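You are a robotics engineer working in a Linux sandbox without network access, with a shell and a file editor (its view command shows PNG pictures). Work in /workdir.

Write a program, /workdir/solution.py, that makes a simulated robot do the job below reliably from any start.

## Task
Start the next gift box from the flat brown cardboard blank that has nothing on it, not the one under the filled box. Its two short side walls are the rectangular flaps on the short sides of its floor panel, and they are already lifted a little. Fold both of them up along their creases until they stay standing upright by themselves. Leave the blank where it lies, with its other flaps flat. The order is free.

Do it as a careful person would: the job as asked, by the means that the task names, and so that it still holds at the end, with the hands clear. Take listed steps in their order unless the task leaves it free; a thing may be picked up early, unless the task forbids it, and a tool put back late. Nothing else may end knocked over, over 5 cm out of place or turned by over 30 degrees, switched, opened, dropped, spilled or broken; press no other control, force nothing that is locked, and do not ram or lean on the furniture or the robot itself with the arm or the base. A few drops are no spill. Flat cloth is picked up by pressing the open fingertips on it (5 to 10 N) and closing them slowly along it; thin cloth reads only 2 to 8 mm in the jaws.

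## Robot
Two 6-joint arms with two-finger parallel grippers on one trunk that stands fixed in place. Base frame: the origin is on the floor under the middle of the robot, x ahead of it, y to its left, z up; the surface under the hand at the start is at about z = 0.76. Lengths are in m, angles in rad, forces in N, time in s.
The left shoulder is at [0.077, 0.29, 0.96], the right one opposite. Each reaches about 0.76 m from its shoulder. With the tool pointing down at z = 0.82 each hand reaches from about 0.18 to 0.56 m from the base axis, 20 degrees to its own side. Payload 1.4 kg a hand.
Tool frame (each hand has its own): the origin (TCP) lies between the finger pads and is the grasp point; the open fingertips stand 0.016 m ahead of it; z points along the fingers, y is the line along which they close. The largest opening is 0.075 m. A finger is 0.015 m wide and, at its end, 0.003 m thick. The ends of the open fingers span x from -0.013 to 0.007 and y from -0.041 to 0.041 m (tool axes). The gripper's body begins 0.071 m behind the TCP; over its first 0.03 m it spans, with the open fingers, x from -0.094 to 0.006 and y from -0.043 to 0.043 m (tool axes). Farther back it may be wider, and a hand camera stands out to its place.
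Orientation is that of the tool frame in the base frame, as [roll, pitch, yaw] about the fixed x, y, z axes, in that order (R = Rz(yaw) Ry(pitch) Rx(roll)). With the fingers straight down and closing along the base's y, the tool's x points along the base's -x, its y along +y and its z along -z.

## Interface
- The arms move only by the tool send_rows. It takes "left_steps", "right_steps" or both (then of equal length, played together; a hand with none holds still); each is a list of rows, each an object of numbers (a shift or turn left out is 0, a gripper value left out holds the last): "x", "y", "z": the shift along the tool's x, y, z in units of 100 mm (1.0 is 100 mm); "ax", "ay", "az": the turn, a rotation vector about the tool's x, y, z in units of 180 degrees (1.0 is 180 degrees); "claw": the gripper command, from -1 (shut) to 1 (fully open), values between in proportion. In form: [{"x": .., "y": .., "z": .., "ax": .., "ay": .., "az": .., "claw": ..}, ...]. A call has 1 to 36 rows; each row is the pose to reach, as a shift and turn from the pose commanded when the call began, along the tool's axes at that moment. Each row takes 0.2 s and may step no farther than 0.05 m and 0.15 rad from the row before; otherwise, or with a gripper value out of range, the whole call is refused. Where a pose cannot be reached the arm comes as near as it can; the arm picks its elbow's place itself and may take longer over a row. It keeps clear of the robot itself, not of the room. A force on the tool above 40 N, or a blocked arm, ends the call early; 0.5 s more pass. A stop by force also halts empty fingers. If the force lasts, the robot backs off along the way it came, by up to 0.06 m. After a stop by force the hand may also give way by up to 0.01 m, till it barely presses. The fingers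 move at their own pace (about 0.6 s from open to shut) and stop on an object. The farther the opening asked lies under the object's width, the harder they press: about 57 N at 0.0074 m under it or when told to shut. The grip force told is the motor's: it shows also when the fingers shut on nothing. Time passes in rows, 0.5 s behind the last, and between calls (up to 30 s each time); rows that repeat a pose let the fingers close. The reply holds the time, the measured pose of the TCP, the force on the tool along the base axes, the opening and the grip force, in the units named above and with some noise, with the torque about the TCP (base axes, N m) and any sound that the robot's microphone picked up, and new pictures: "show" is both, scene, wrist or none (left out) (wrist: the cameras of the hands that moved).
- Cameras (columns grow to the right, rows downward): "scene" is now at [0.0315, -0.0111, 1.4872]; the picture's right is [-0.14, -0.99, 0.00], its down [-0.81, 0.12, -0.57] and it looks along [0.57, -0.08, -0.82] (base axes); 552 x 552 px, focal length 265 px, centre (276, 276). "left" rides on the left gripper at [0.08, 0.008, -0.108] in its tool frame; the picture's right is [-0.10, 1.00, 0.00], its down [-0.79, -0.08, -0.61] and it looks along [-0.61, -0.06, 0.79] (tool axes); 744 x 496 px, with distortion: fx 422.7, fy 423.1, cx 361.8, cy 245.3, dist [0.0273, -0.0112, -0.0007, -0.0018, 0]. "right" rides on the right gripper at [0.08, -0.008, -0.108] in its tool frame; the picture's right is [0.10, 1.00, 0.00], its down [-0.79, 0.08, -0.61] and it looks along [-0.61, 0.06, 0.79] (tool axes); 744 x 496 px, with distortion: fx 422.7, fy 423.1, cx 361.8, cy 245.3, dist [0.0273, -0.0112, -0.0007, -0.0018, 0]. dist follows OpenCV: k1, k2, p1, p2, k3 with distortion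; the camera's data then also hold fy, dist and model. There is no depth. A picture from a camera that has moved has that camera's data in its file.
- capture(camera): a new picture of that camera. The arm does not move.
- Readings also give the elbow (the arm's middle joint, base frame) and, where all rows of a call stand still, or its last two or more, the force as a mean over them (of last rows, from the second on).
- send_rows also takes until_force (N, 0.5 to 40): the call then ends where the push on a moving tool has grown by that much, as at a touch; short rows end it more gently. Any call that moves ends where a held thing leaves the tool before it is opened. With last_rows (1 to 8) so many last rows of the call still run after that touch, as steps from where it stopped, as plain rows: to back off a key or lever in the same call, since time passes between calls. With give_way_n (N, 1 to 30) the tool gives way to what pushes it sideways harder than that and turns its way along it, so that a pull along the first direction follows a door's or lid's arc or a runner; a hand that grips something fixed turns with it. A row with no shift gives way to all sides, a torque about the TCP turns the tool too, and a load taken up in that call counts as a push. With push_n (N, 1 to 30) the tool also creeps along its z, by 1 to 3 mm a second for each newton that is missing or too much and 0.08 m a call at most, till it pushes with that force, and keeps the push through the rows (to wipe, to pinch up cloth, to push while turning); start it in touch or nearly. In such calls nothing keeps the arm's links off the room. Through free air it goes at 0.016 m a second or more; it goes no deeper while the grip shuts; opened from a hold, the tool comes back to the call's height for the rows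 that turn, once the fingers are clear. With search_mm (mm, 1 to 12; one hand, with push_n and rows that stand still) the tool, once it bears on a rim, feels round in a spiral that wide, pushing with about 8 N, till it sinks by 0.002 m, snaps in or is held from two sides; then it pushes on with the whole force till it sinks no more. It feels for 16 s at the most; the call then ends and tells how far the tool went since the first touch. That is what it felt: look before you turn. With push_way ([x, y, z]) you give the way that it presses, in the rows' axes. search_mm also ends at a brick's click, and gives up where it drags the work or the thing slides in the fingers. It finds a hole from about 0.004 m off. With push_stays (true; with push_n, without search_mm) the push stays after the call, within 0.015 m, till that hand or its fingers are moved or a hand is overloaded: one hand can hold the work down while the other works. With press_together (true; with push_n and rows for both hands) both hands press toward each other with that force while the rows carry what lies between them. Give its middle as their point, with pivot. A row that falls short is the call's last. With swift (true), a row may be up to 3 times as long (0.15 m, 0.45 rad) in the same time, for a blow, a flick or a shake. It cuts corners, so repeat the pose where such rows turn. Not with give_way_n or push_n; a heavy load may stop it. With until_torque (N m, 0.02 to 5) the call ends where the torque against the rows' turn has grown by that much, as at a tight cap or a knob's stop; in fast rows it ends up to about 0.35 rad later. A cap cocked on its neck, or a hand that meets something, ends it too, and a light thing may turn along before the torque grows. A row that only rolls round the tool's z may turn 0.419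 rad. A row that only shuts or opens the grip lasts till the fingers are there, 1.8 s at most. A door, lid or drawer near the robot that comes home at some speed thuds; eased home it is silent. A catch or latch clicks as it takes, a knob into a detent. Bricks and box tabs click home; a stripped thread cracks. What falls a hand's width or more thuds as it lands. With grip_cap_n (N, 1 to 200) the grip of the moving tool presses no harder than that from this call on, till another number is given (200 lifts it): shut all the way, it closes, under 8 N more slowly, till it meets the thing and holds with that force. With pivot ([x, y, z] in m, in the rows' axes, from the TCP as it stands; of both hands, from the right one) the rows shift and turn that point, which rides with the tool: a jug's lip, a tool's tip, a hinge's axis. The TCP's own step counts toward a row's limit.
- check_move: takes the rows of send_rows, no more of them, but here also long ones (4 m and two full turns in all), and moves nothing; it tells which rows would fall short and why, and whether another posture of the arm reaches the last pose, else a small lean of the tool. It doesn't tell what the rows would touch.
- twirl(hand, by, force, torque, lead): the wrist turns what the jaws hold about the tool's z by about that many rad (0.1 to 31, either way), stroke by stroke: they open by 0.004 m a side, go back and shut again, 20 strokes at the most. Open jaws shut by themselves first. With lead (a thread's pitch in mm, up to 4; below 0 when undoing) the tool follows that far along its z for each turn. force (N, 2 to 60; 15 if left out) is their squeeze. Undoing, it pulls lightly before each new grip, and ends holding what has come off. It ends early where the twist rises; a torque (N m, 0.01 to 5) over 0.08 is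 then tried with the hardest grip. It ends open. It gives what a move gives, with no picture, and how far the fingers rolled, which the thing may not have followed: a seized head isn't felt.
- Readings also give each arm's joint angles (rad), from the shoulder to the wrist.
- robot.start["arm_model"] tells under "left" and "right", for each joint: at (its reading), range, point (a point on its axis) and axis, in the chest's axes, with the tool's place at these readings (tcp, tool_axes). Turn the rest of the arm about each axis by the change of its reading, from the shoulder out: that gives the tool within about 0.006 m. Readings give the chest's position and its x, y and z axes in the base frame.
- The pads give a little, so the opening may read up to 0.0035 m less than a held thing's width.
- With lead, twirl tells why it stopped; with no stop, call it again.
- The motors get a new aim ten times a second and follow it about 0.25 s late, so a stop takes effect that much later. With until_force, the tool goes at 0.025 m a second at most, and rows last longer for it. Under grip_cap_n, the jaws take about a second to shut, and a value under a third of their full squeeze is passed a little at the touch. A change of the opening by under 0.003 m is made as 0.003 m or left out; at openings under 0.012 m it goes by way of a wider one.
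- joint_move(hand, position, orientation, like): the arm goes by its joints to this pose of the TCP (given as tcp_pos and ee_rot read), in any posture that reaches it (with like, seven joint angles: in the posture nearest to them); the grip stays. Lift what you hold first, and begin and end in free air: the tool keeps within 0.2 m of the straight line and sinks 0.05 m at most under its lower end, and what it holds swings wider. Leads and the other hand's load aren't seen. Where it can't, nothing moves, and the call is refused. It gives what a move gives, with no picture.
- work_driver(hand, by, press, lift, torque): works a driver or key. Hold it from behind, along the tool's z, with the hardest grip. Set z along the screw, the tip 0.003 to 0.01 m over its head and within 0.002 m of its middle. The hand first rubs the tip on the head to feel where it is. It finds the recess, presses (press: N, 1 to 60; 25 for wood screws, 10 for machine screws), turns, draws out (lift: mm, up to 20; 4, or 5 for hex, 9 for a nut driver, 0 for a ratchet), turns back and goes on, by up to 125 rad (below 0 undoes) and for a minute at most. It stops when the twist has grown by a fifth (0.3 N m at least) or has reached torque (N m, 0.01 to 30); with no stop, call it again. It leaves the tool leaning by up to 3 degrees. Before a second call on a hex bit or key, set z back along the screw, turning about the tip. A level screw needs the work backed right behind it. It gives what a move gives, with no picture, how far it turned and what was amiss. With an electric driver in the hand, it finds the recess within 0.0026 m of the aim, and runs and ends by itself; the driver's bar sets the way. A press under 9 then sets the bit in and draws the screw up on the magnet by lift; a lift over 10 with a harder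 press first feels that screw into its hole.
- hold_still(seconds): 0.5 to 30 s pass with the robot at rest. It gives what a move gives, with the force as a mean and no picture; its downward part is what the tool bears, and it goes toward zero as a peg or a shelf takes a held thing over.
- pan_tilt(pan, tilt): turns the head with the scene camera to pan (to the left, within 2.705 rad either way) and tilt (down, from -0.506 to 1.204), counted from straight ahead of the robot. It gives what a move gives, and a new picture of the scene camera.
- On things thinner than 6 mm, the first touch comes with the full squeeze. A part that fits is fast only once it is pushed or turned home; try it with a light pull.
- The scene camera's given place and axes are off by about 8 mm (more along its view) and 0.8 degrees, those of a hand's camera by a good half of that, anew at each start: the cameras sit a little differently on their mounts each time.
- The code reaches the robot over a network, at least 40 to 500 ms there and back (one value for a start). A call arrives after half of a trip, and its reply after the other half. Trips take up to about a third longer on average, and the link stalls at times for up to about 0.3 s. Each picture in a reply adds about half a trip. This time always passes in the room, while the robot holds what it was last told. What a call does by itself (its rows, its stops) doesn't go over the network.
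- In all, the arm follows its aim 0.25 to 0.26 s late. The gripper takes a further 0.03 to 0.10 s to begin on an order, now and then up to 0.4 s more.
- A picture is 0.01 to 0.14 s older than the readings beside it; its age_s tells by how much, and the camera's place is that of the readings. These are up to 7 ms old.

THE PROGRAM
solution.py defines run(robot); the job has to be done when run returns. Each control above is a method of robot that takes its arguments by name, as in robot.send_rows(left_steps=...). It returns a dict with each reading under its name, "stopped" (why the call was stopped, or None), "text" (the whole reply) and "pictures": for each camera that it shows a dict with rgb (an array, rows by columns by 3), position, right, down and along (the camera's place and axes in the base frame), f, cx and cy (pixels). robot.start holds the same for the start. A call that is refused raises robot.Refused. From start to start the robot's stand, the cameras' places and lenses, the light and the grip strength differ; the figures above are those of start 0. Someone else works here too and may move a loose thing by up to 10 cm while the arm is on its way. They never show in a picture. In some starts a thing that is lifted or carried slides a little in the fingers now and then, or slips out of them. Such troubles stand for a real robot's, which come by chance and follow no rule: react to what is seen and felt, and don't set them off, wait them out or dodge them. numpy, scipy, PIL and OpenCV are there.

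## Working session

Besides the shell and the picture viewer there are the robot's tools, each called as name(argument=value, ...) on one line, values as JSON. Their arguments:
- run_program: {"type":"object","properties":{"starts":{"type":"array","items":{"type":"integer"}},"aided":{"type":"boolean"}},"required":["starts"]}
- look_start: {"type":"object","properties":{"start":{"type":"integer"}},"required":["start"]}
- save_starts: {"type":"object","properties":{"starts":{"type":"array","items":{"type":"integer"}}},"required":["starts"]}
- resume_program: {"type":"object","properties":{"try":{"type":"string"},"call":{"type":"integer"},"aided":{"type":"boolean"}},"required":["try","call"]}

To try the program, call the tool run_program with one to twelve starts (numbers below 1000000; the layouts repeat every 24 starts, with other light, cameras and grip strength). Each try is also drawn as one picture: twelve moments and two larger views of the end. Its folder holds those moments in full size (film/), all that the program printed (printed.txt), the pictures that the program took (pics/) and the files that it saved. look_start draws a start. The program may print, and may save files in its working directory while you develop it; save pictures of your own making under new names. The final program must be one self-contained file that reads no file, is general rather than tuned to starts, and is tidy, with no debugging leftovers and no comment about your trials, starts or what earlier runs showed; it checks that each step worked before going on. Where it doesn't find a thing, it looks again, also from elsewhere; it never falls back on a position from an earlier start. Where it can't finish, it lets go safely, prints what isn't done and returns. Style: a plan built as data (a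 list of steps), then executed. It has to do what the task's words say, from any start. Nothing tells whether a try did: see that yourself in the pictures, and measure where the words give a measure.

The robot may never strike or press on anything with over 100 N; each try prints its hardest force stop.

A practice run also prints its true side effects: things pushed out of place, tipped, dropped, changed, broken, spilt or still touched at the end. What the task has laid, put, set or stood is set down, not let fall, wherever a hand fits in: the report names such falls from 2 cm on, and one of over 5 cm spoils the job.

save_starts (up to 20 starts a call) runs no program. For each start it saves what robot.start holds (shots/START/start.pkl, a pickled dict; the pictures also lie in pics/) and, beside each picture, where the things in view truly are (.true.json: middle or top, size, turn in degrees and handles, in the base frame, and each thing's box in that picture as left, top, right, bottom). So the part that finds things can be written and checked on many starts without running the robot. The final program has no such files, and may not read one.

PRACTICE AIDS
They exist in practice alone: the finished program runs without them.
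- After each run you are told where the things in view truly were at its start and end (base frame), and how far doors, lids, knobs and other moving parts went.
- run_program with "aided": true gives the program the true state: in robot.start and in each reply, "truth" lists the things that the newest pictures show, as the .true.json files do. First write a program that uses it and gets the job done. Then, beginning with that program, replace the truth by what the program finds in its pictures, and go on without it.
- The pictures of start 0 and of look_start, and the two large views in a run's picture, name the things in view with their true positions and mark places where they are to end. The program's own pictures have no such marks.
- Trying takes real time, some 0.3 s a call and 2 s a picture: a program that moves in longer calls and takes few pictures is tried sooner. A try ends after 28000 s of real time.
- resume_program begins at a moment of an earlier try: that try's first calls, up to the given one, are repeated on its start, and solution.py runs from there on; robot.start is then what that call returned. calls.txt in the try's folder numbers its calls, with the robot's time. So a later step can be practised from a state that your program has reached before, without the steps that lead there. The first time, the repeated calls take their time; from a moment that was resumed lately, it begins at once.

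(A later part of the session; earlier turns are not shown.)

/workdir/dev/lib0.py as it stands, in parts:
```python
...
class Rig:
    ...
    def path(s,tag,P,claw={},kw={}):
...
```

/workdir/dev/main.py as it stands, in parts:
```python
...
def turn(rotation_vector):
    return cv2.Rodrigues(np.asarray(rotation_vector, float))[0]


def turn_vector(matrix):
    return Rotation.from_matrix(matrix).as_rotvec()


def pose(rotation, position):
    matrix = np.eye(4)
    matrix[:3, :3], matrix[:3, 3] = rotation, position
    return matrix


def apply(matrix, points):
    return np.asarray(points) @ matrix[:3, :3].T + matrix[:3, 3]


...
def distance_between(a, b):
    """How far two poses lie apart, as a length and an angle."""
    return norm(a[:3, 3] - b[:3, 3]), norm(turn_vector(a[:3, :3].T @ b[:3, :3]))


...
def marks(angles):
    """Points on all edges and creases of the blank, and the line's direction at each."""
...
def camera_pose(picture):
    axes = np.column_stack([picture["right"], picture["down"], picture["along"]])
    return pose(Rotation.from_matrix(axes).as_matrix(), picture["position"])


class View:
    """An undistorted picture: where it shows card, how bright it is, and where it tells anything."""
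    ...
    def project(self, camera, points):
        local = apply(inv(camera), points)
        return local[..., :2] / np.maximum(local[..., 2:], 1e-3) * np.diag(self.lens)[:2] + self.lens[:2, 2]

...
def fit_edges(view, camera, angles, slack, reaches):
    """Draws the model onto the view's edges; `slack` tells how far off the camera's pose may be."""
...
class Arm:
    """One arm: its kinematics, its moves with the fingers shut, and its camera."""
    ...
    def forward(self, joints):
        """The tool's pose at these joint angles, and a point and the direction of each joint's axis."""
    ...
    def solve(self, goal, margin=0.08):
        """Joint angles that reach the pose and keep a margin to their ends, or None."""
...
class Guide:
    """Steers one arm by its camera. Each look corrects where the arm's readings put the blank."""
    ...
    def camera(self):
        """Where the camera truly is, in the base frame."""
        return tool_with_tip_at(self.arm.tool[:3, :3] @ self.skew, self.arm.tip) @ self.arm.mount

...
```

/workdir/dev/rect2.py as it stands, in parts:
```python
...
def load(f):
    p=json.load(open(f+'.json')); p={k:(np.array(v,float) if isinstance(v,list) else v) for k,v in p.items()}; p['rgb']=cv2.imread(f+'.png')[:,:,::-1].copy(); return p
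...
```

```bash
cd /workdir; for s in 1 22; do echo == $s; grep -v '^\(left_\|right_\|chest\|head\)' runs/009_start$s/printed.txt | cut -c1-220 | head -30; done; cat runs/009_start22/calls.txt | cut -c1-200; ls runs/009_start22/pics
```

```text
== 1
  #0 t=11  hits=523 0.76 ang=[28.6 29.3] sd=[2.4 8.7] d=3mm/0.5 TRUE L=30.0 R=30.0 [0.431, 0.05, 0.761] -45.0
  stroke right right out=True along=-0.02 lean=25 tilt=30 x=[-0.2 -0.9 -0.4] 0.2s
  mount [-2.8 -1.6 -1.5]
  #1 t=16 l+r hits=447 1.00 ang=[30.8 30.9] sd=[1.8 1.7] d=10mm/6.7 TRUE L=30.0 R=30.0 [0.431, 0.05, 0.761] -45.0 tip=[  17.8 -130.4  165.1] readz=172
  stroke right right out=True along=-0.02 lean=25 tilt=30 x=[-0.2 -0.9 -0.4] 0.1s
  #2 t=19 r hits=329 0.94 ang=[28.7 29.8] sd=[0.9 0.6] d=21mm/4.5 TRUE L=30.0 R=30.0 [0.431, 0.05, 0.761] -45.0 tip=[146.1 -26.3  93.3] readz=109
  #3 t=22 r hits=308 0.91 ang=[29.6 29.7] sd=[1.9 0.5] d=4mm/1.6 TRUE L=30.0 R=30.0 [0.431, 0.05, 0.761] -45.0 tip=[161.  -15.1  51.5] readz=61
  #4 t=28 r hits=277 0.83 ang=[29.8 29.6] sd=[4.4 0.3] d=4mm/0.1 TRUE L=30.0 R=30.0 [0.431, 0.05, 0.761] -45.0 tip=[162.  -19.8   9.2] readz=18
  #5 t=38 r hits=254 0.84 ang=[29.2 54.9] sd=[0.8 0.8] d=20mm/1.3 TRUE L=29.9 R=56.7 [0.427, 0.056, 0.761] -46.0 tip=[122.7 -17.8  40.4] readz=50
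  #6 t=41 r hits=254 0.90 ang=[29.2 65.4] sd=[0.7 0.8] d=1mm/0.1 TRUE L=29.9 R=67.5 [0.427, 0.056, 0.761] -46.0 tip=[111.3 -18.3  40.3] readz=50
  #7 t=44 r hits=251 0.90 ang=[29.3 77.1] sd=[0.7 0.9] d=1mm/0.2 TRUE L=29.9 R=79.3 [0.427, 0.056, 0.761] -46.0 tip=[100.4 -18.5  39.9] readz=50
  #8 t=46 r hits=253 0.90 ang=[29.3 84.4] sd=[0.7 1.1] d=1mm/0.2 TRUE L=29.9 R=87.1 [0.427, 0.056, 0.761] -46.0 tip=[ 94.8 -18.5  40.1] readz=51
  #9 t=49 r hits=249 0.89 ang=[29.3 88.1] sd=[0.7 1.1] d=0mm/0.1 TRUE L=29.9 R=91.0 [0.427, 0.056, 0.761] -46.0 tip=[ 91.9 -18.6  39.6] readz=50
  #10 t=51 r hits=254 0.90 ang=[29.2 89.7] sd=[0.6 1. ] d=0mm/0.1 TRUE L=29.8 R=92.2 [0.427, 0.056, 0.761] -46.0 tip=[ 90.8 -18.8  39.8] readz=50
  #11 t=58 l+r hits=387 0.94 ang=[30. 91.] sd=[2.1 0.6] d=11mm/3.7 TRUE L=29.8 R=92.3 [0.427, 0.056, 0.761] -46.0 tip=[  22.6 -114.8  168.8] readz=177
  stroke left left out=True along=-0.02 lean=25 tilt=0 x=[ 0. -1. -0.] 0.0s
  mount [-3.  -3.7 -1.9]
  #12 t=68 l+r hits=461 0.95 ang=[29.5 90.6] sd=[0.8 0.9] d=11mm/7.5 TRUE L=29.8 R=92.3 [0.427, 0.056, 0.761] -46.0 tip=[-101.3   13.7  168. ] readz=171
  stroke left left out=True along=-0.02 lean=25 tilt=0 x=[ 0. -1. -0.] 0.0s
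  #13 t=73 l hits=291 0.90 ang=[29.3 90.1] sd=[0.6 1.8] d=7mm/2.4 TRUE L=29.8 R=92.3 [0.427, 0.056, 0.761] -46.0 tip=[-161.3  -18.7   99. ] readz=102
  #14 t=76 l hits=261 0.89 ang=[29.4 86.7] sd=[0.5 3.7] d=1mm/0.1 TRUE L=29.8 R=92.3 [0.427, 0.056, 0.761] -46.0 tip=[-161.2  -18.2   45.4] readz=48
  #15 t=79 l hits=259 0.93 ang=[29.3 90.6] sd=[ 0.4 11.5] d=1mm/0.1 TRUE L=29.8 R=92.3 [0.427, 0.056, 0.761] -46.0 tip=[-164.6  -20.4   12.8] readz=16
  #16 t=88 l hits=191 0.84 ang=[69.4 89.7] sd=[2.1 1.8] d=8mm/0.2 TRUE L=71.5 R=92.3 [0.43, 0.054, 0.761] -46.0 tip=[-109.4  -15.2   44.7] readz=48
stand_up: the left hand's camera doesn't show the left wall
  #17 t=97  hits=405 0.62 ang=[29.3 94.1] sd=[11.5  2.2] d=6mm/1.5 TRUE L=72.2 R=92.3 [0.43, 0.054, 0.761] -46.0
  #18 t=98  hits=416 0.63 ang=[29.3 94.4] sd=[11.5  2. ] d=7mm/1.4 TRUE L=72.2 R=92.3 [0.43, 0.054, 0.761] -46.0
  #19 t=100  hits=453 0.68 ang=[29.3 94.6] sd=[11.5  2. ] d=7mm/1.4 TRUE L=72.2 R=92.3 [0.43, 0.054, 0.761] -46.0
  #20 t=102  hits=440 0.66 ang=[29.3 93.7] sd=[11.5  2.1] d=8mm/1.3 TRUE L=72.2 R=92.3 [0.43, 0.054, 0.761] -46.0
  #21 t=104  hits=425 0.64 ang=[29.3 94. ] sd=[11.5  2. ] d=7mm/1.6 TRUE L=72.2 R=92.3 [0.43, 0.054, 0.761] -46.0
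stand_up: the bare blank is not in sight
== 22
  #0 t=11  hits=539 0.78 ang=[28.2 28.6] sd=[2.1 7.8] d=6mm/0.5 TRUE L=30.0 R=30.0 [0.467, 0.014, 0.761] -45.0
  stroke right right out=True along=-0.04 lean=25 tilt=30 x=[-0.2 -0.9 -0.4] 0.2s
  mount [-5.7 -4.2 -2.9]
  #1 t=15 l+r hits=413 0.99 ang=[31.1 29.6] sd=[1.9 1.8] d=10mm/4.8 TRUE L=30.0 R=30.0 [0.467, 0.014, 0.761] -45.0 tip=[  -1.9 -120.7  170.6] readz=173
  stroke right right out=True along=-0.04 lean=25 tilt=30 x=[-0.2 -0.9 -0.4] 0.1s
  #2 t=18 r hits=49 0.12 ang=[32.1 15.8] sd=[2.8 6. ] d=10mm/3.2 TRUE L=30.0 R=30.0 [0.467, 0.014, 0.761] -45.0 tip=[170.2 -28.4 112.3] readz=115
stand_up: the right hand's camera doesn't show the blank where it was
  #3 t=24  hits=543 0.79 ang=[28.1 28.4] sd=[2.1 7.8] d=6mm/0.5 TRUE L=30.0 R=30.0 [0.467, 0.014, 0.761] -45.0
  stroke right right out=True along=-0.04 lean=25 tilt=30 x=[-0.2 -0.9 -0.4] 0.2s
  #4 t=28 l+r hits=417 0.99 ang=[30.5 29.5] sd=[1.8 1.8] d=10mm/4.8 TRUE L=30.0 R=30.0 [0.467, 0.014, 0.761] -45.0 tip=[   4.9 -108.9  170.9] readz=173
  stroke right right out=True along=-0.04 lean=25 tilt=30 x=[-0.2 -0.9 -0.4] 0.1s
  #5 t=31 r hits=36 0.09 ang=[31.  23.6] sd=[3.7 2.9] d=7mm/2.1 TRUE L=30.0 R=30.0 [0.467, 0.014, 0.761] -45.0 tip=[173.9 -25.4 112.2] readz=115
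stand_up: the right hand's camera doesn't show the blank where it was
  #6 t=37  hits=540 0.79 ang=[28.  28.1] sd=[2.1 7.8] d=7mm/0.5 TRUE L=30.0 R=30.0 [0.467, 0.014, 0.761] -45.0
  stroke right right out=True along=-0.04 lean=25 tilt=30 x=[-0.2 -0.9 -0.4] 0.1s
  #7 t=41 l+r hits=415 0.99 ang=[30.4 29.5] sd=[1.8 1.8] d=10mm/4.8 TRUE L=30.0 R=30.0 [0.467, 0.014, 0.761] -45.0 tip=[   5.1 -108.2  170.2] readz=173
  stroke right right out=True along=-0.04 lean=25 tilt=30 x=[-0.2 -0.9 -0.4] 0.2s
  #8 t=45 r hits=36 0.09 ang=[32.8 27. ] sd=[3.8 2.9] d=7mm/1.1 TRUE L=30.0 R=30.0 [0.467, 0.014, 0.761] -45.0 tip=[180.2 -18.  110.8] readz=113
stand_up: the right hand's camera doesn't show the blank where it was
  #9 t=50  hits=546 0.80 ang=[28.1 25.5] sd=[2.1 7.3] d=6mm/0.6 TRUE L=30.0 R=23.3 [0.467, 0.014, 0.761] -45.0
  stroke right right out=True along=-0.04 lean=25 tilt=30 x=[-0.2 -0.9 -0.4] 0.2s
  #10 t=54 l+r hits=417 0.99 ang=[30.4 22.5] sd=[1.8 1.9] d=10mm/4.8 TRUE L=30.0 R=23.3 [0.467, 0.014, 0.761] -45.0 tip=[   5.7 -107.3  169. ] readz=171
  stroke right right out=True along=-0.02 lean=25 tilt=35 x=[-0.2 -0.8 -0.5] 0.2s
  #11 t=58 r hits=61 0.16 ang=[29.8  4.5] sd=[2.4 6.5] d=15mm/1.7 TRUE L=30.0 R=23.3 [0.467, 0.014, 0.761] -45.0 tip=[167.1 -19.6 101.4] readz=104
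stand_up: the right hand's camera doesn't show the blank where it was
   STOP time: 59.8
right joints allow a turn about the tool's z of: [0.349, -1.745]
stops so far: 1, the hardest at 40 N
stopped in row 5 (right hand): the force on the tool passed its limit at 40 N (the readings are from after the stop); the commanded pose is now the measured one
stand_up: the right arm stopped short (stopped in row 5 (right hand): the force on the tool passed its limit at 40 N (the readings are from after the stop); the commanded pose is now the measured one)
1 1.8 s send_rows
2 4.2 s send_rows
3 6.4 s send_rows
4 9.4 s send_rows
5 10.6 s pan_tilt
6 15.0 s send_rows
7 15.1 s capture
8 18.3 s send_rows
9 18.4 s capture
10 22.7 s send_rows
11 23.8 s pan_tilt
12 28.1 s send_rows
13 28.2 s capture
14 31.4 s send_rows
15 31.5 s capture
16 35.9 s send_rows
17 37.0 s pan_tilt
18 41.3 s send_rows
19 41.4 s capture
20 44.7 s send_rows
21 44.8 s capture
22 49.1 s send_rows
23 50.2 s pan_tilt
24 54.5 s send_rows
25 54.6 s capture
26 57.9 s send_rows
27 58.0 s capture
28 59.8 s send_rows
000_left.json
000_left.png
000_right.json
000_right.png
000_scene.json
000_scene.png
006_scene.json
006_scene.png
008_right.json
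008_right.png
011_right.json
011_right.png
013_scene.json
013_scene.png
015_right.json
015_right.png
018_right.json
018_right.png
020_scene.json
020_scene.png
022_right.json
022_right.png
025_right.json
025_right.png
027_scene.json
027_scene.png
029_right.json
029_right.png
032_right.json
032_right.png
```

View /workdir/runs/009_start22/film.png

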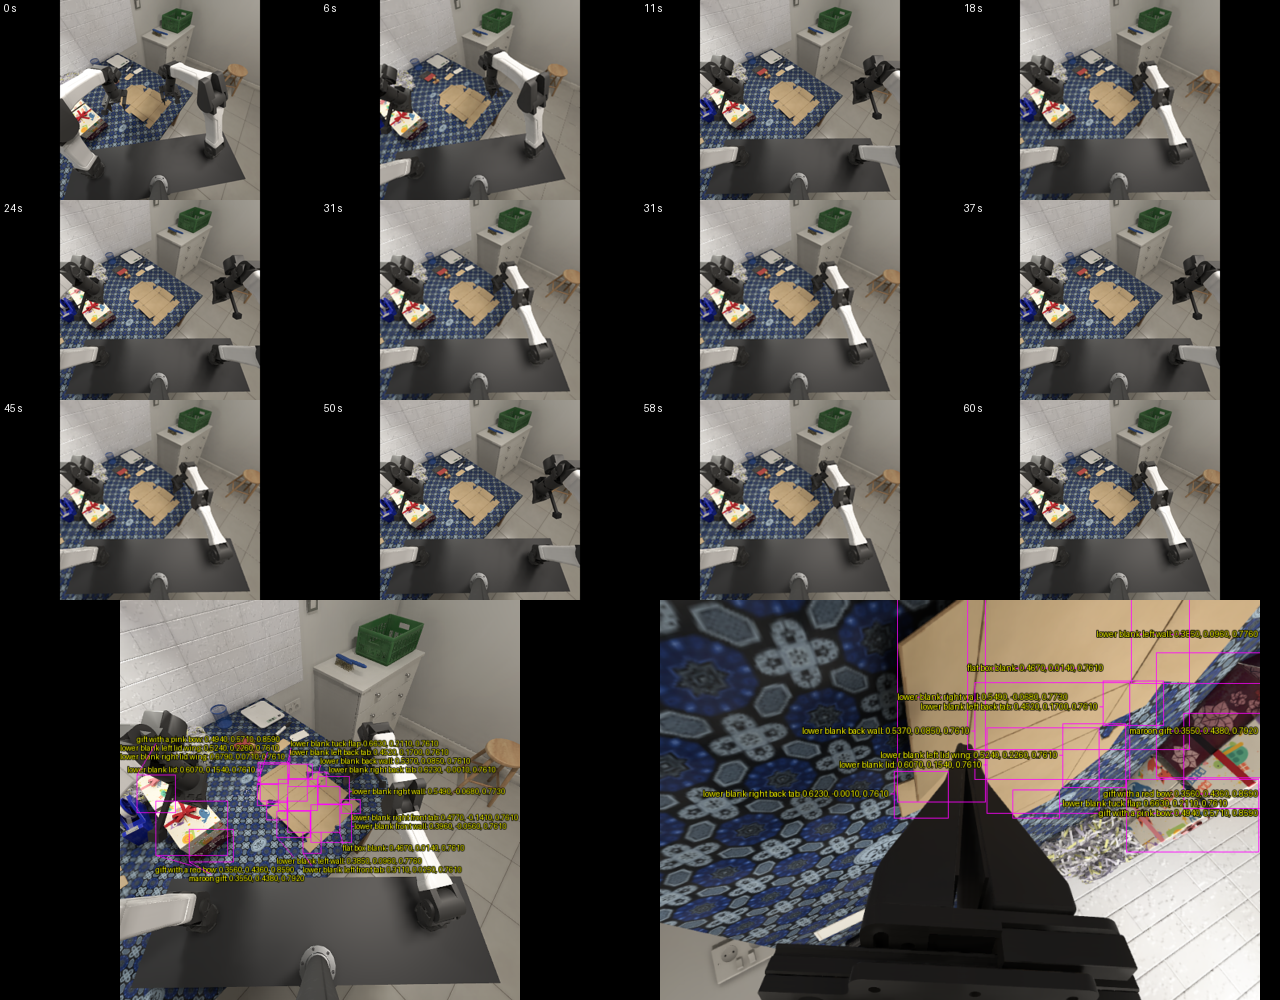

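```bash
cd /workdir; cat > dev/show.py <<'EOF'
import sys, pickle, cv2, numpy as np
sys.path.insert(0, '/workdir/dev')
import main as M
def overlay(e, fit=None, card=False):
    v = M.View(e['pic'])
    img = cv2.undistort(np.array(e['pic']['rgb'], np.uint8), v.lens, np.array(e['pic'].get('dist', np.zeros(5)), float)).copy()
    if card: img = np.dstack([v.card*255]*3).astype(np.uint8).copy()
    img[~e['known']] = (img[~e['known']]*0.5 + np.array([60,0,60])).astype(np.uint8)
    for cam, ang, col in ((e['guess'], e['a0'], (255,0,0)), (fit.camera if fit else e['camera'], fit.angles if fit else e['angles'], (0,255,0))):
        p = M.marks(ang)[0]; ok = M.apply(M.inv(cam), p)[:,2] > 0.02
        for x, y in v.project(cam, p[ok]):
            if abs(x) < 5000 and abs(y) < 5000: cv2.circle(img, (int(round(x)), int(round(y))), 1, col, -1)
    return img
def sheet(imgs, name, cols=2):
    h = max(i.shape[0] for i in imgs); w = max(i.shape[1] for i in imgs)
    out = np.zeros((h*((len(imgs)+cols-1)//cols), w*cols, 3), np.uint8)
    for k, i in enumerate(imgs): out[k//cols*h:k//cols*h+i.shape[0], k%cols*w:k%cols*w+i.shape[1]] = i
    cv2.imwrite(name, out[..., ::-1])
if __name__ == '__main__':
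    imgs = []
    for a in sys.argv[2:]:
        run, k = a.split(':'); card = k.endswith('c'); k = int(k.rstrip('c'))
        L = pickle.load(open(f'/workdir/runs/{run}/log.pkl', 'rb'))
        imgs.append(overlay(L[k], card=card))
    sheet(imgs, sys.argv[1])
EOF
python dev/show.py /tmp/a.png 009_start22:1 009_start22:2 009_start22:8 009_start22:11
```

```text
(no output)
```

View /tmp/a.png

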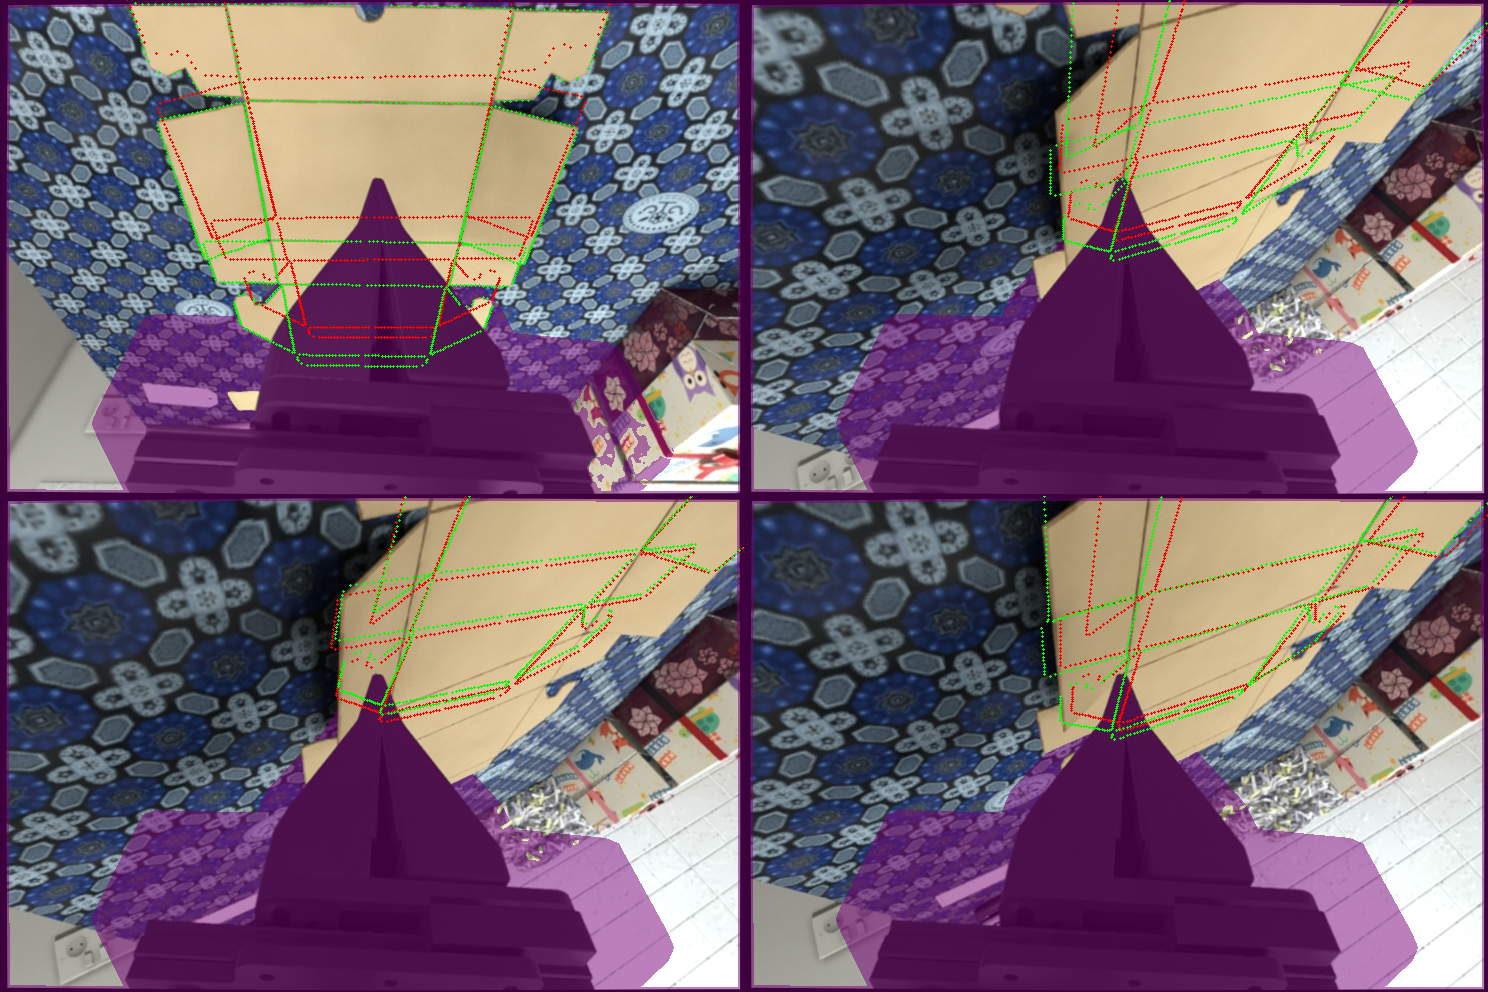

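```bash
cd /workdir; cat > /tmp/t.py <<'EOF'
import sys; sys.path.insert(0,'/workdir/dev')
from show import *
np.set_printoptions(precision=1, suppress=True, linewidth=200)
L = pickle.load(open('/workdir/runs/009_start22/log.pkl','rb'))
rng = np.random.default_rng(0)
imgs=[]
for k in (2,5,8,11):
    e = L[k]; v = M.View(e['pic']); v.known = e['known'].astype(np.float32)
    ang = {w: np.radians(e['true'][w]) for w in e['true']}
    best=None
    for t in range(60):
        g = M.pose(M.turn(rng.normal(0,0.08,3))@e['guess'][:3,:3], e['guess'][:3,3]+rng.normal(0,0.025,3)+[0,0,-0.02])
        f = M.fit_edges(v, g, ang, M.Guide.SLACK*3, [50,50,30,20,12,8,4,3])
        if best is None or f.hits*f.share>best.hits*best.share: best=f
    d = best.camera[:3,3]-e['guess'][:3,3]
    print(k, best.hits, best.share, np.degrees(list(best.angles.values())), d*1e3, np.degrees(M.turn_vector(best.camera[:3,:3]@e['guess'][:3,:3].T)), e['pic'].get('age_s'))
    imgs.append(overlay(e,best))
sheet(imgs,'/tmp/a.png')
EOF
python /tmp/t.py; cat runs/009_start22/pics/011_right.json
```

```text
2 329 0.9454022988505747 [29.2 30. ] [-29.5 -21.  -42.9] [-8.5  9.  -1.9] 0.036
5 318 0.9352941176470588 [29.2 30. ] [-31.  -22.6 -45.9] [-8.8  9.2 -1.9] 0.023
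8 312 0.9258160237388724 [29.4 29.8] [-33.1 -25.3 -47.8] [-8.7  9.2 -1.9] 0.037
11 320 0.9384164222873901 [29.4 23.5] [-25.  -12.9 -29.6] [-5.4  6.7 -2. ] 0.023
{"position": [0.5008, -0.2249, 0.9359], "right": [-0.7406, 0.5843, 0.3318], "down": [0.4517, 0.0675, 0.8896], "along": [0.4974, 0.8088, -0.3139], "f": 422.7, "cx": 361.8, "cy": 245.3, "fy": 423.1, "dist": [0.0273, -0.0112, -0.0007, -0.0018, 0], "model": "radial", "age_s": 0.036}
```

View /tmp/a.png

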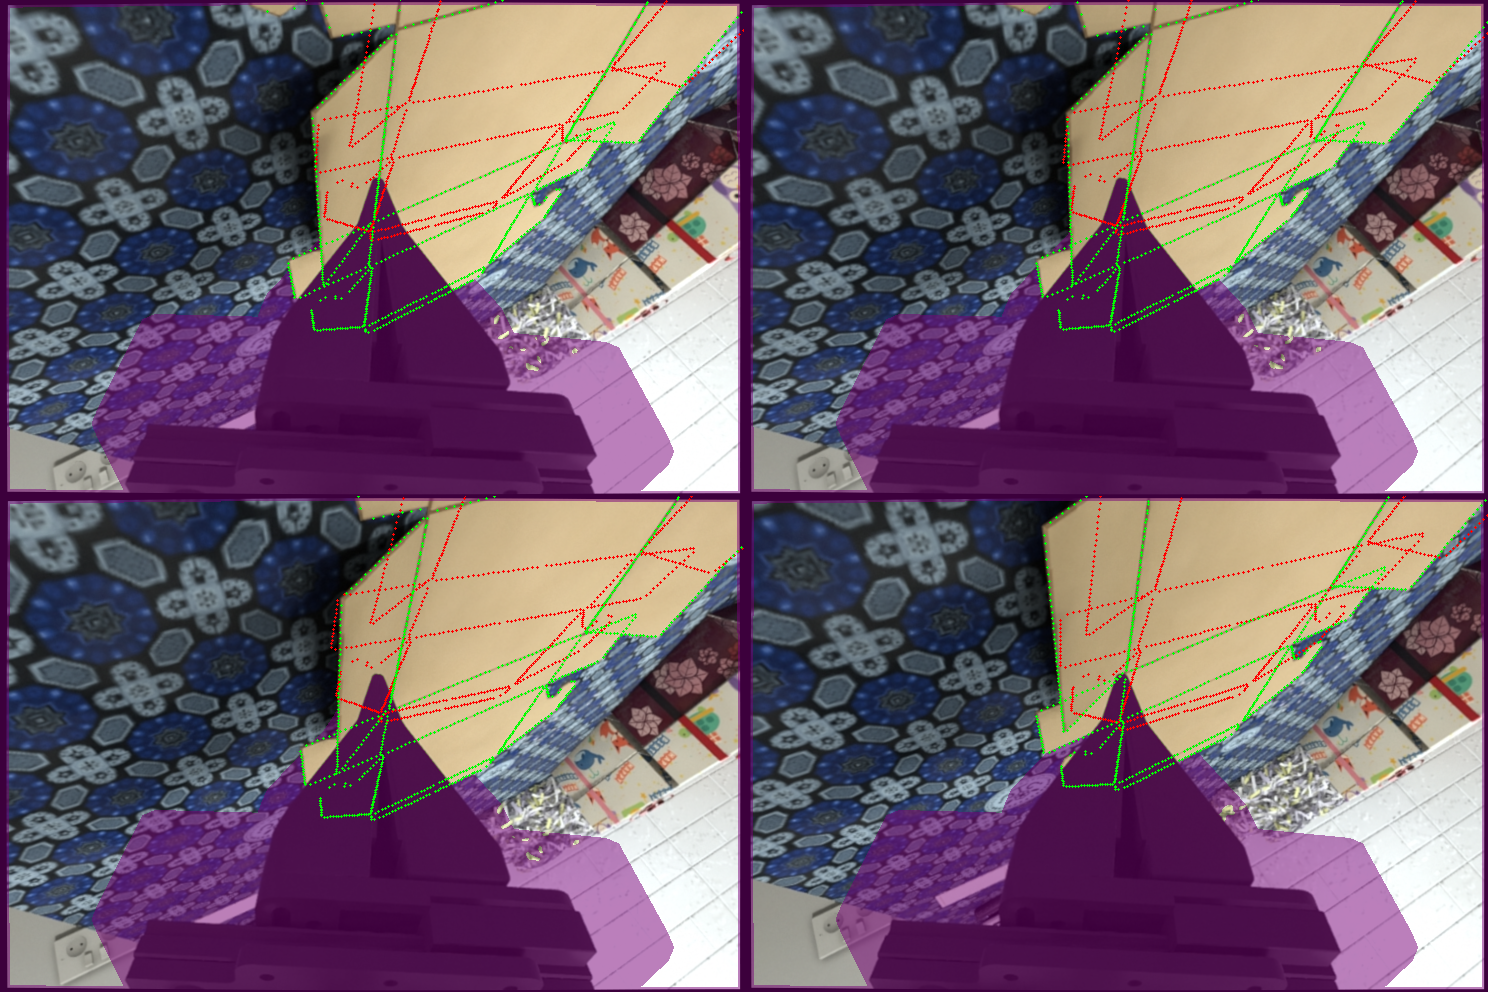

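```bash
cd /workdir; cat > /tmp/t.py <<'EOF'
import sys; sys.path.insert(0,'/workdir/dev')
from show import *
np.set_printoptions(precision=3, suppress=True, linewidth=200)
st = pickle.load(open('/workdir/shots/22/start.pkl','rb'))
class R: start = st
a = M.Arm(R, 'right')
print(a.limits)
q = np.array([0.202, 1.199, 0.0, 0.499, 1.189, 0.944, -0.356])[a.JOINTS]
T, pts, ax = a.forward(q)
print(T[:3,3], M.Rotation.from_matrix(T[:3,:3]).as_euler('xyz'), pts, ax)
L = pickle.load(open('/workdir/runs/009_start22/log.pkl','rb'))
for run in ['008_start0','009_start1','009_start2','009_start3','009_start9','009_start16','009_start22']:
    n = int(run.split('start')[1]); R.start = pickle.load(open(f'/workdir/shots/{n}/start.pkl','rb'))
    L = pickle.load(open(f'/workdir/runs/{run}/log.pkl','rb'))
    print(run)
    for k,e in enumerate(L):
        if not e['walls']: continue
        cam = M.camera_pose(e['pic'])
        side = 'right' if cam[1,3] < 0 else 'left'
        a = M.Arm(R, side); a.limits[0,2]=0.0
        a.joints = np.array([0.1,0.6,1.2,1.2,1.5,0])
        q = a.solve(cam@M.inv(a.given_mount), margin=0)
        print(' ', k, side, q, f"{e['share']:.2f}", f"d={M.norm(e['camera'][:3,3]-e['guess'][:3,3])*1e3:.0f} {np.degrees(M.distance_between(e['camera'],e['guess'])[1]):.1f}")
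EOF
python /tmp/t.py; ls runs/009_start22/film
```

```text
[[-2.583 -1.536  0.3   -1.536  0.035 -2.059]
 [ 3.019  2.059  3.054  1.536  3.107  2.059]]
[ 0.564 -0.11   0.863] [ 2.626  0.449 -2.621] [[ 0.06  -0.3    0.919]
 [ 0.08  -0.296  0.96 ]
 [ 0.321 -0.247  1.056]
 [ 0.566 -0.196  1.084]
 [ 0.622 -0.185  1.023]
 [ 0.587 -0.171  0.985]] [[ 0.     0.     1.   ]
 [-0.201  0.98   0.   ]
 [-0.201  0.98  -0.   ]
 [-0.201  0.98  -0.   ]
 [-0.948 -0.194 -0.252]
 [ 0.082  0.616 -0.784]]
008_start0
  1 right [ 0.564  0.463  1.357  1.144  1.563 -0.029] 0.99 d=28 3.6
  2 right [ 0.064  1.096  0.657  1.066  0.871 -0.441] 0.94 d=3 1.2
  3 right [ 0.061  1.131  0.795  0.885  0.87  -0.446] 0.85 d=1 0.1
  4 right [ 0.054  1.166  0.865  0.786  0.868 -0.455] 0.76 d=1 0.2
  5 right [ 0.139  0.953  1.183  0.641  0.883 -0.352] 0.86 d=7 0.3
  6 right [ 0.159  0.918  1.247  0.596  0.89  -0.329] 0.90 d=1 0.1
  7 right [ 0.169  0.9    1.283  0.571  0.895 -0.317] 0.89 d=0 0.1
  8 right [ 0.173  0.898  1.289  0.564  0.897 -0.313] 0.90 d=1 0.1
  9 right [ 0.175  0.893  1.296  0.56   0.898 -0.31 ] 0.90 d=1 0.1
  10 right [ 0.54   0.546  1.236  1.187  1.556 -0.043] 0.97 d=3 1.1
  11 left [ 0.566  0.454  1.372  1.138  1.566 -0.02 ] 0.98 d=16 1.2
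  12 left [0.413 0.165 2.131 0.445 1.416 1.212] 0.86 d=3 1.4
  13 left [0.422 0.269 2.228 0.223 1.418 1.228] 0.86 d=3 0.3
  14 left [0.432 0.374 2.286 0.061 1.418 1.237] 0.92 d=1 0.2
  15 left [0.486 0.457 1.996 0.262 1.439 1.286] 0.83 d=2 0.3
  16 left [0.495 0.488 1.945 0.283 1.443 1.294] 0.81 d=0 0.1
  17 left [0.5   0.505 1.917 0.291 1.446 1.299] 0.79 d=0 0.0
  18 left [0.501 0.514 1.901 0.297 1.446 1.3  ] 0.78 d=0 0.0
  19 left [ 0.539  0.568  1.153  1.239  1.555 -0.038] 0.97 d=4 1.9
009_start1
  1 right [ 0.743  0.479  1.331  1.152  1.568 -0.019] 1.00 d=10 6.7
  2 right [ 0.307  1.035  0.718  1.105  1.    -0.288] 0.94 d=21 4.5
  3 right [ 0.289  1.156  0.673  1.04   0.997 -0.312] 0.91 d=4 1.6
  4 right [ 0.281  1.187  0.783  0.932  0.996 -0.321] 0.83 d=4 0.1
  5 right [ 0.376  0.963  1.094  0.774  1.007 -0.215] 0.84 d=20 1.3
  6 right [ 0.399  0.936  1.147  0.734  1.014 -0.188] 0.90 d=1 0.1
  7 right [ 0.421  0.913  1.19   0.701  1.023 -0.165] 0.90 d=1 0.2
  8 right [ 0.434  0.899  1.216  0.682  1.028 -0.15 ] 0.90 d=1 0.2
  9 right [ 0.439  0.895  1.226  0.673  1.03  -0.145] 0.89 d=0 0.1
  10 right [ 0.442  0.892  1.231  0.67   1.031 -0.142] 0.90 d=0 0.1
  11 right [ 0.761  0.571  1.172  1.232  1.564 -0.034] 0.94 d=11 3.7
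  12 left [ 0.494  0.484  1.348  1.305  1.569 -0.025] 0.95 d=11 7.5
  13 left [ 0.249 -0.159  2.479  0.447  1.361  1.075] 0.90 d=7 2.4
  14 left [ 0.248 -0.006  2.615  0.144  1.36   1.077] 0.89 d=1 0.1
  15 left [ 0.247  0.128  2.676 -0.049  1.36   1.077] 0.93 d=1 0.1
  16 left [0.349 0.181 2.415 0.141 1.388 1.175] 0.84 d=8 0.2
009_start2
  1 right [ 0.657  0.447  1.387  1.134  1.565 -0.025] 1.00 d=22 1.8
  2 right [ 0.155  1.11   0.559  1.269  0.971 -0.445] 0.94 d=2 0.5
  3 right [ 0.157  1.112  0.797  1.022  0.968 -0.443] 0.89 d=3 0.3
  4 right [ 0.158  1.127  0.896  0.903  0.967 -0.442] 0.83 d=2 0.2
  5 right [ 0.254  0.949  1.147  0.797  0.978 -0.33 ] 0.91 d=6 0.7
  6 right [ 0.273  0.918  1.204  0.756  0.983 -0.307] 0.92 d=0 0.1
  7 right [ 0.285  0.905  1.233  0.734  0.987 -0.294] 0.93 d=0 0.1
  8 right [ 0.289  0.899  1.242  0.727  0.988 -0.29 ] 0.93 d=0 0.0
  9 right [ 0.292  0.896  1.249  0.722  0.99  -0.287] 0.93 d=0 0.0
  10 right [ 0.613  0.559  1.219  1.191  1.556 -0.056] 0.96 d=5 0.2
  11 left [ 0.544  0.657  1.065  1.407  1.569 -0.022] 0.96 d=11 5.6
  12 left [0.358 0.031 2.304 0.414 1.393 1.162] 0.87 d=11 4.3
  13 left [0.36  0.156 2.411 0.169 1.394 1.166] 0.90 d=1 0.2
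  14 left [ 0.361  0.268  2.473 -0.004  1.394  1.169] 0.95 d=0 0.1
  15 left [0.435 0.331 2.199 0.192 1.414 1.235] 0.79 d=4 0.5
  16 left [0.447 0.358 2.159 0.203 1.418 1.247] 0.82 d=1 0.1
  17 left [0.453 0.375 2.135 0.21  1.421 1.251] 0.82 d=0 0.0
  18 left [0.455 0.379 2.127 0.214 1.422 1.253] 0.82 d=1 0.1
  19 left [ 0.53   0.338  1.505  1.118  1.555 -0.034] 0.96 d=6 4.9
009_start3
  1 right [ 0.56   0.521  1.27   1.171  1.565 -0.026] 0.99 d=8 3.9
  2 right [ 0.076  1.082  0.692  1.034  0.88  -0.434] 0.90 d=12 2.8
  3 right [ 0.069  1.152  0.761  0.904  0.869 -0.441] 0.81 d=2 0.1
  4 right [ 0.058  1.182  0.78   0.855  0.864 -0.451] 0.74 d=1 0.1
  5 right [ 0.143  0.943  1.179  0.654  0.885 -0.355] 0.85 d=9 0.5
  6 right [ 0.163  0.913  1.238  0.611  0.892 -0.332] 0.85 d=1 0.2
  7 right [ 0.177  0.887  1.29   0.575  0.899 -0.315] 0.87 d=0 0.2
  8 right [ 0.18   0.887  1.29   0.573  0.9   -0.313] 0.89 d=0 0.0
  9 right [ 0.181  0.883  1.297  0.568  0.899 -0.312] 0.87 d=0 0.0
  10 right [ 0.558  0.578  1.175  1.219  1.563 -0.03 ] 0.96 d=9 2.8
  11 left [ 0.551  0.479  1.325  1.162  1.565 -0.017] 0.96 d=16 6.1
  12 left [0.417 0.191 2.128 0.421 1.421 1.221] 0.91 d=4 1.3
  13 left [0.421 0.284 2.241 0.196 1.422 1.228] 0.89 d=2 0.1
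  14 left [0.432 0.404 2.306 0.036 1.423 1.243] 0.94 d=1 0.1
  15 left [0.486 0.473 2.013 0.228 1.44  1.291] 0.86 d=10 1.2
  16 left [0.494 0.502 1.962 0.25  1.444 1.298] 0.85 d=1 0.1
  17 left [0.5   0.523 1.924 0.266 1.445 1.305] 0.86 d=0 0.1
  18 left [0.503 0.537 1.907 0.27  1.447 1.307] 0.84 d=0 0.1
  19 left [ 0.566  0.541  1.226  1.193  1.558 -0.015] 0.95 d=9 0.9
009_start9
  1 right [ 0.723  0.482  1.326  1.16   1.564 -0.025] 0.99 d=5 1.7
  2 right [ 0.263  1.021  0.745  1.116  0.988 -0.333] 0.95 d=4 0.5
  3 right [ 0.265  1.065  0.903  0.898  0.988 -0.332] 0.85 d=1 0.2
  4 right [ 0.268  1.087  0.997  0.779  0.989 -0.331] 0.78 d=1 0.2
  5 right [ 0.369  0.925  1.201  0.706  1.005 -0.218] 0.88 d=6 0.7
  6 right [ 0.391  0.901  1.249  0.669  1.012 -0.195] 0.90 d=1 0.1
  7 right [ 0.401  0.892  1.266  0.654  1.016 -0.182] 0.90 d=0 0.0
  8 right [ 0.403  0.891  1.266  0.654  1.017 -0.18 ] 0.90 d=0 0.0
  9 right [ 0.403  0.89   1.269  0.651  1.017 -0.18 ] 0.90 d=0 0.0
  10 right [ 0.723  0.492  1.319  1.153  1.552 -0.05 ] 0.96 d=4 0.5
  11 left [ 0.501  0.52   1.288  1.328  1.571 -0.025] 0.97 d=6 2.5
  13 left [ 0.503  0.537  1.267  1.331  1.572 -0.022] 0.97 d=6 2.8
  15 left [ 0.505  0.524  1.28   1.329  1.57  -0.022] 0.98 d=6 2.8
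  17 left [ 0.503  0.521  1.296  1.317  1.571 -0.024] 0.97 d=6 2.8
  20 left [ 0.487  0.526  1.282  1.327  1.57  -0.023] 0.97 d=8 2.8
009_start16
  1 right [ 0.649  0.556  1.214  1.197  1.569 -0.028] 0.98 d=15 2.0
  2 right [ 0.18   1.184  0.502  1.162  0.932 -0.388] 0.94 d=5 1.3
  3 right [ 0.183  1.188  0.682  0.96   0.932 -0.388] 0.84 d=1 0.4
  4 right [ 0.182  1.2    0.808  0.829  0.932 -0.387] 0.77 d=3 0.1
  5 right [ 0.264  0.985  1.103  0.718  0.946 -0.295] 0.85 d=8 0.5
  6 right [ 0.282  0.964  1.147  0.683  0.952 -0.274] 0.85 d=1 0.0
  7 right [ 0.296  0.936  1.198  0.651  0.958 -0.259] 0.86 d=1 0.2
  8 right [ 0.3    0.934  1.202  0.645  0.96  -0.254] 0.86 d=0 0.1
  9 right [ 0.636  0.536  1.279  1.162  1.559 -0.042] 0.96 d=4 1.2
  10 left [ 0.5    0.729  0.948  1.459  1.569 -0.022] 0.99 d=7 2.8
  11 left [0.359 0.026 2.32  0.401 1.402 1.185] 0.96 d=10 2.3
  12 left [0.359 0.146 2.424 0.16  1.402 1.186] 0.86 d=1 0.1
  13 left [ 0.352  0.28   2.48  -0.016  1.402  1.186] 0.93 d=0 0.1
  14 left [0.424 0.337 2.219 0.163 1.422 1.25 ] 0.84 d=8 0.4
  15 left [0.437 0.368 2.168 0.182 1.429 1.262] 0.82 d=0 0.1
  16 left [0.443 0.385 2.14  0.194 1.432 1.267] 0.81 d=0 0.1
  17 left [0.446 0.392 2.129 0.197 1.433 1.27 ] 0.80 d=0 0.1
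  18 left [ 0.526  0.328  1.535  1.094  1.565 -0.021] 0.97 d=8 2.3
009_start22
  1 right [ 0.658  0.524  1.26   1.177  1.564 -0.016] 0.99 d=10 4.8
  2 right [ 0.202  1.162  0.449  1.242  0.972 -0.414] 0.12 d=10 3.2
  4 right [ 0.646  0.575  1.182  1.199  1.561 -0.033] 0.99 d=10 4.8
  5 right [ 0.198  1.177  0.423  1.239  0.969 -0.421] 0.09 d=7 2.1
  7 right [ 0.645  0.583  1.171  1.206  1.56  -0.034] 0.99 d=10 4.8
  8 right [ 0.197  1.215  0.355  1.238  0.972 -0.421] 0.09 d=7 1.1
  10 right [ 0.644  0.589  1.168  1.204  1.559 -0.037] 0.99 d=10 4.8
  11 right [ 0.202  1.139  0.559  1.126  0.943 -0.354] 0.16 d=15 1.7
00_0s.png
01_6s.png
02_11s.png
03_18s.png
04_24s.png
05_31s.png
06_31s.png
07_37s.png
08_45s.png
09_50s.png
10_58s.png
11_60s.png
```

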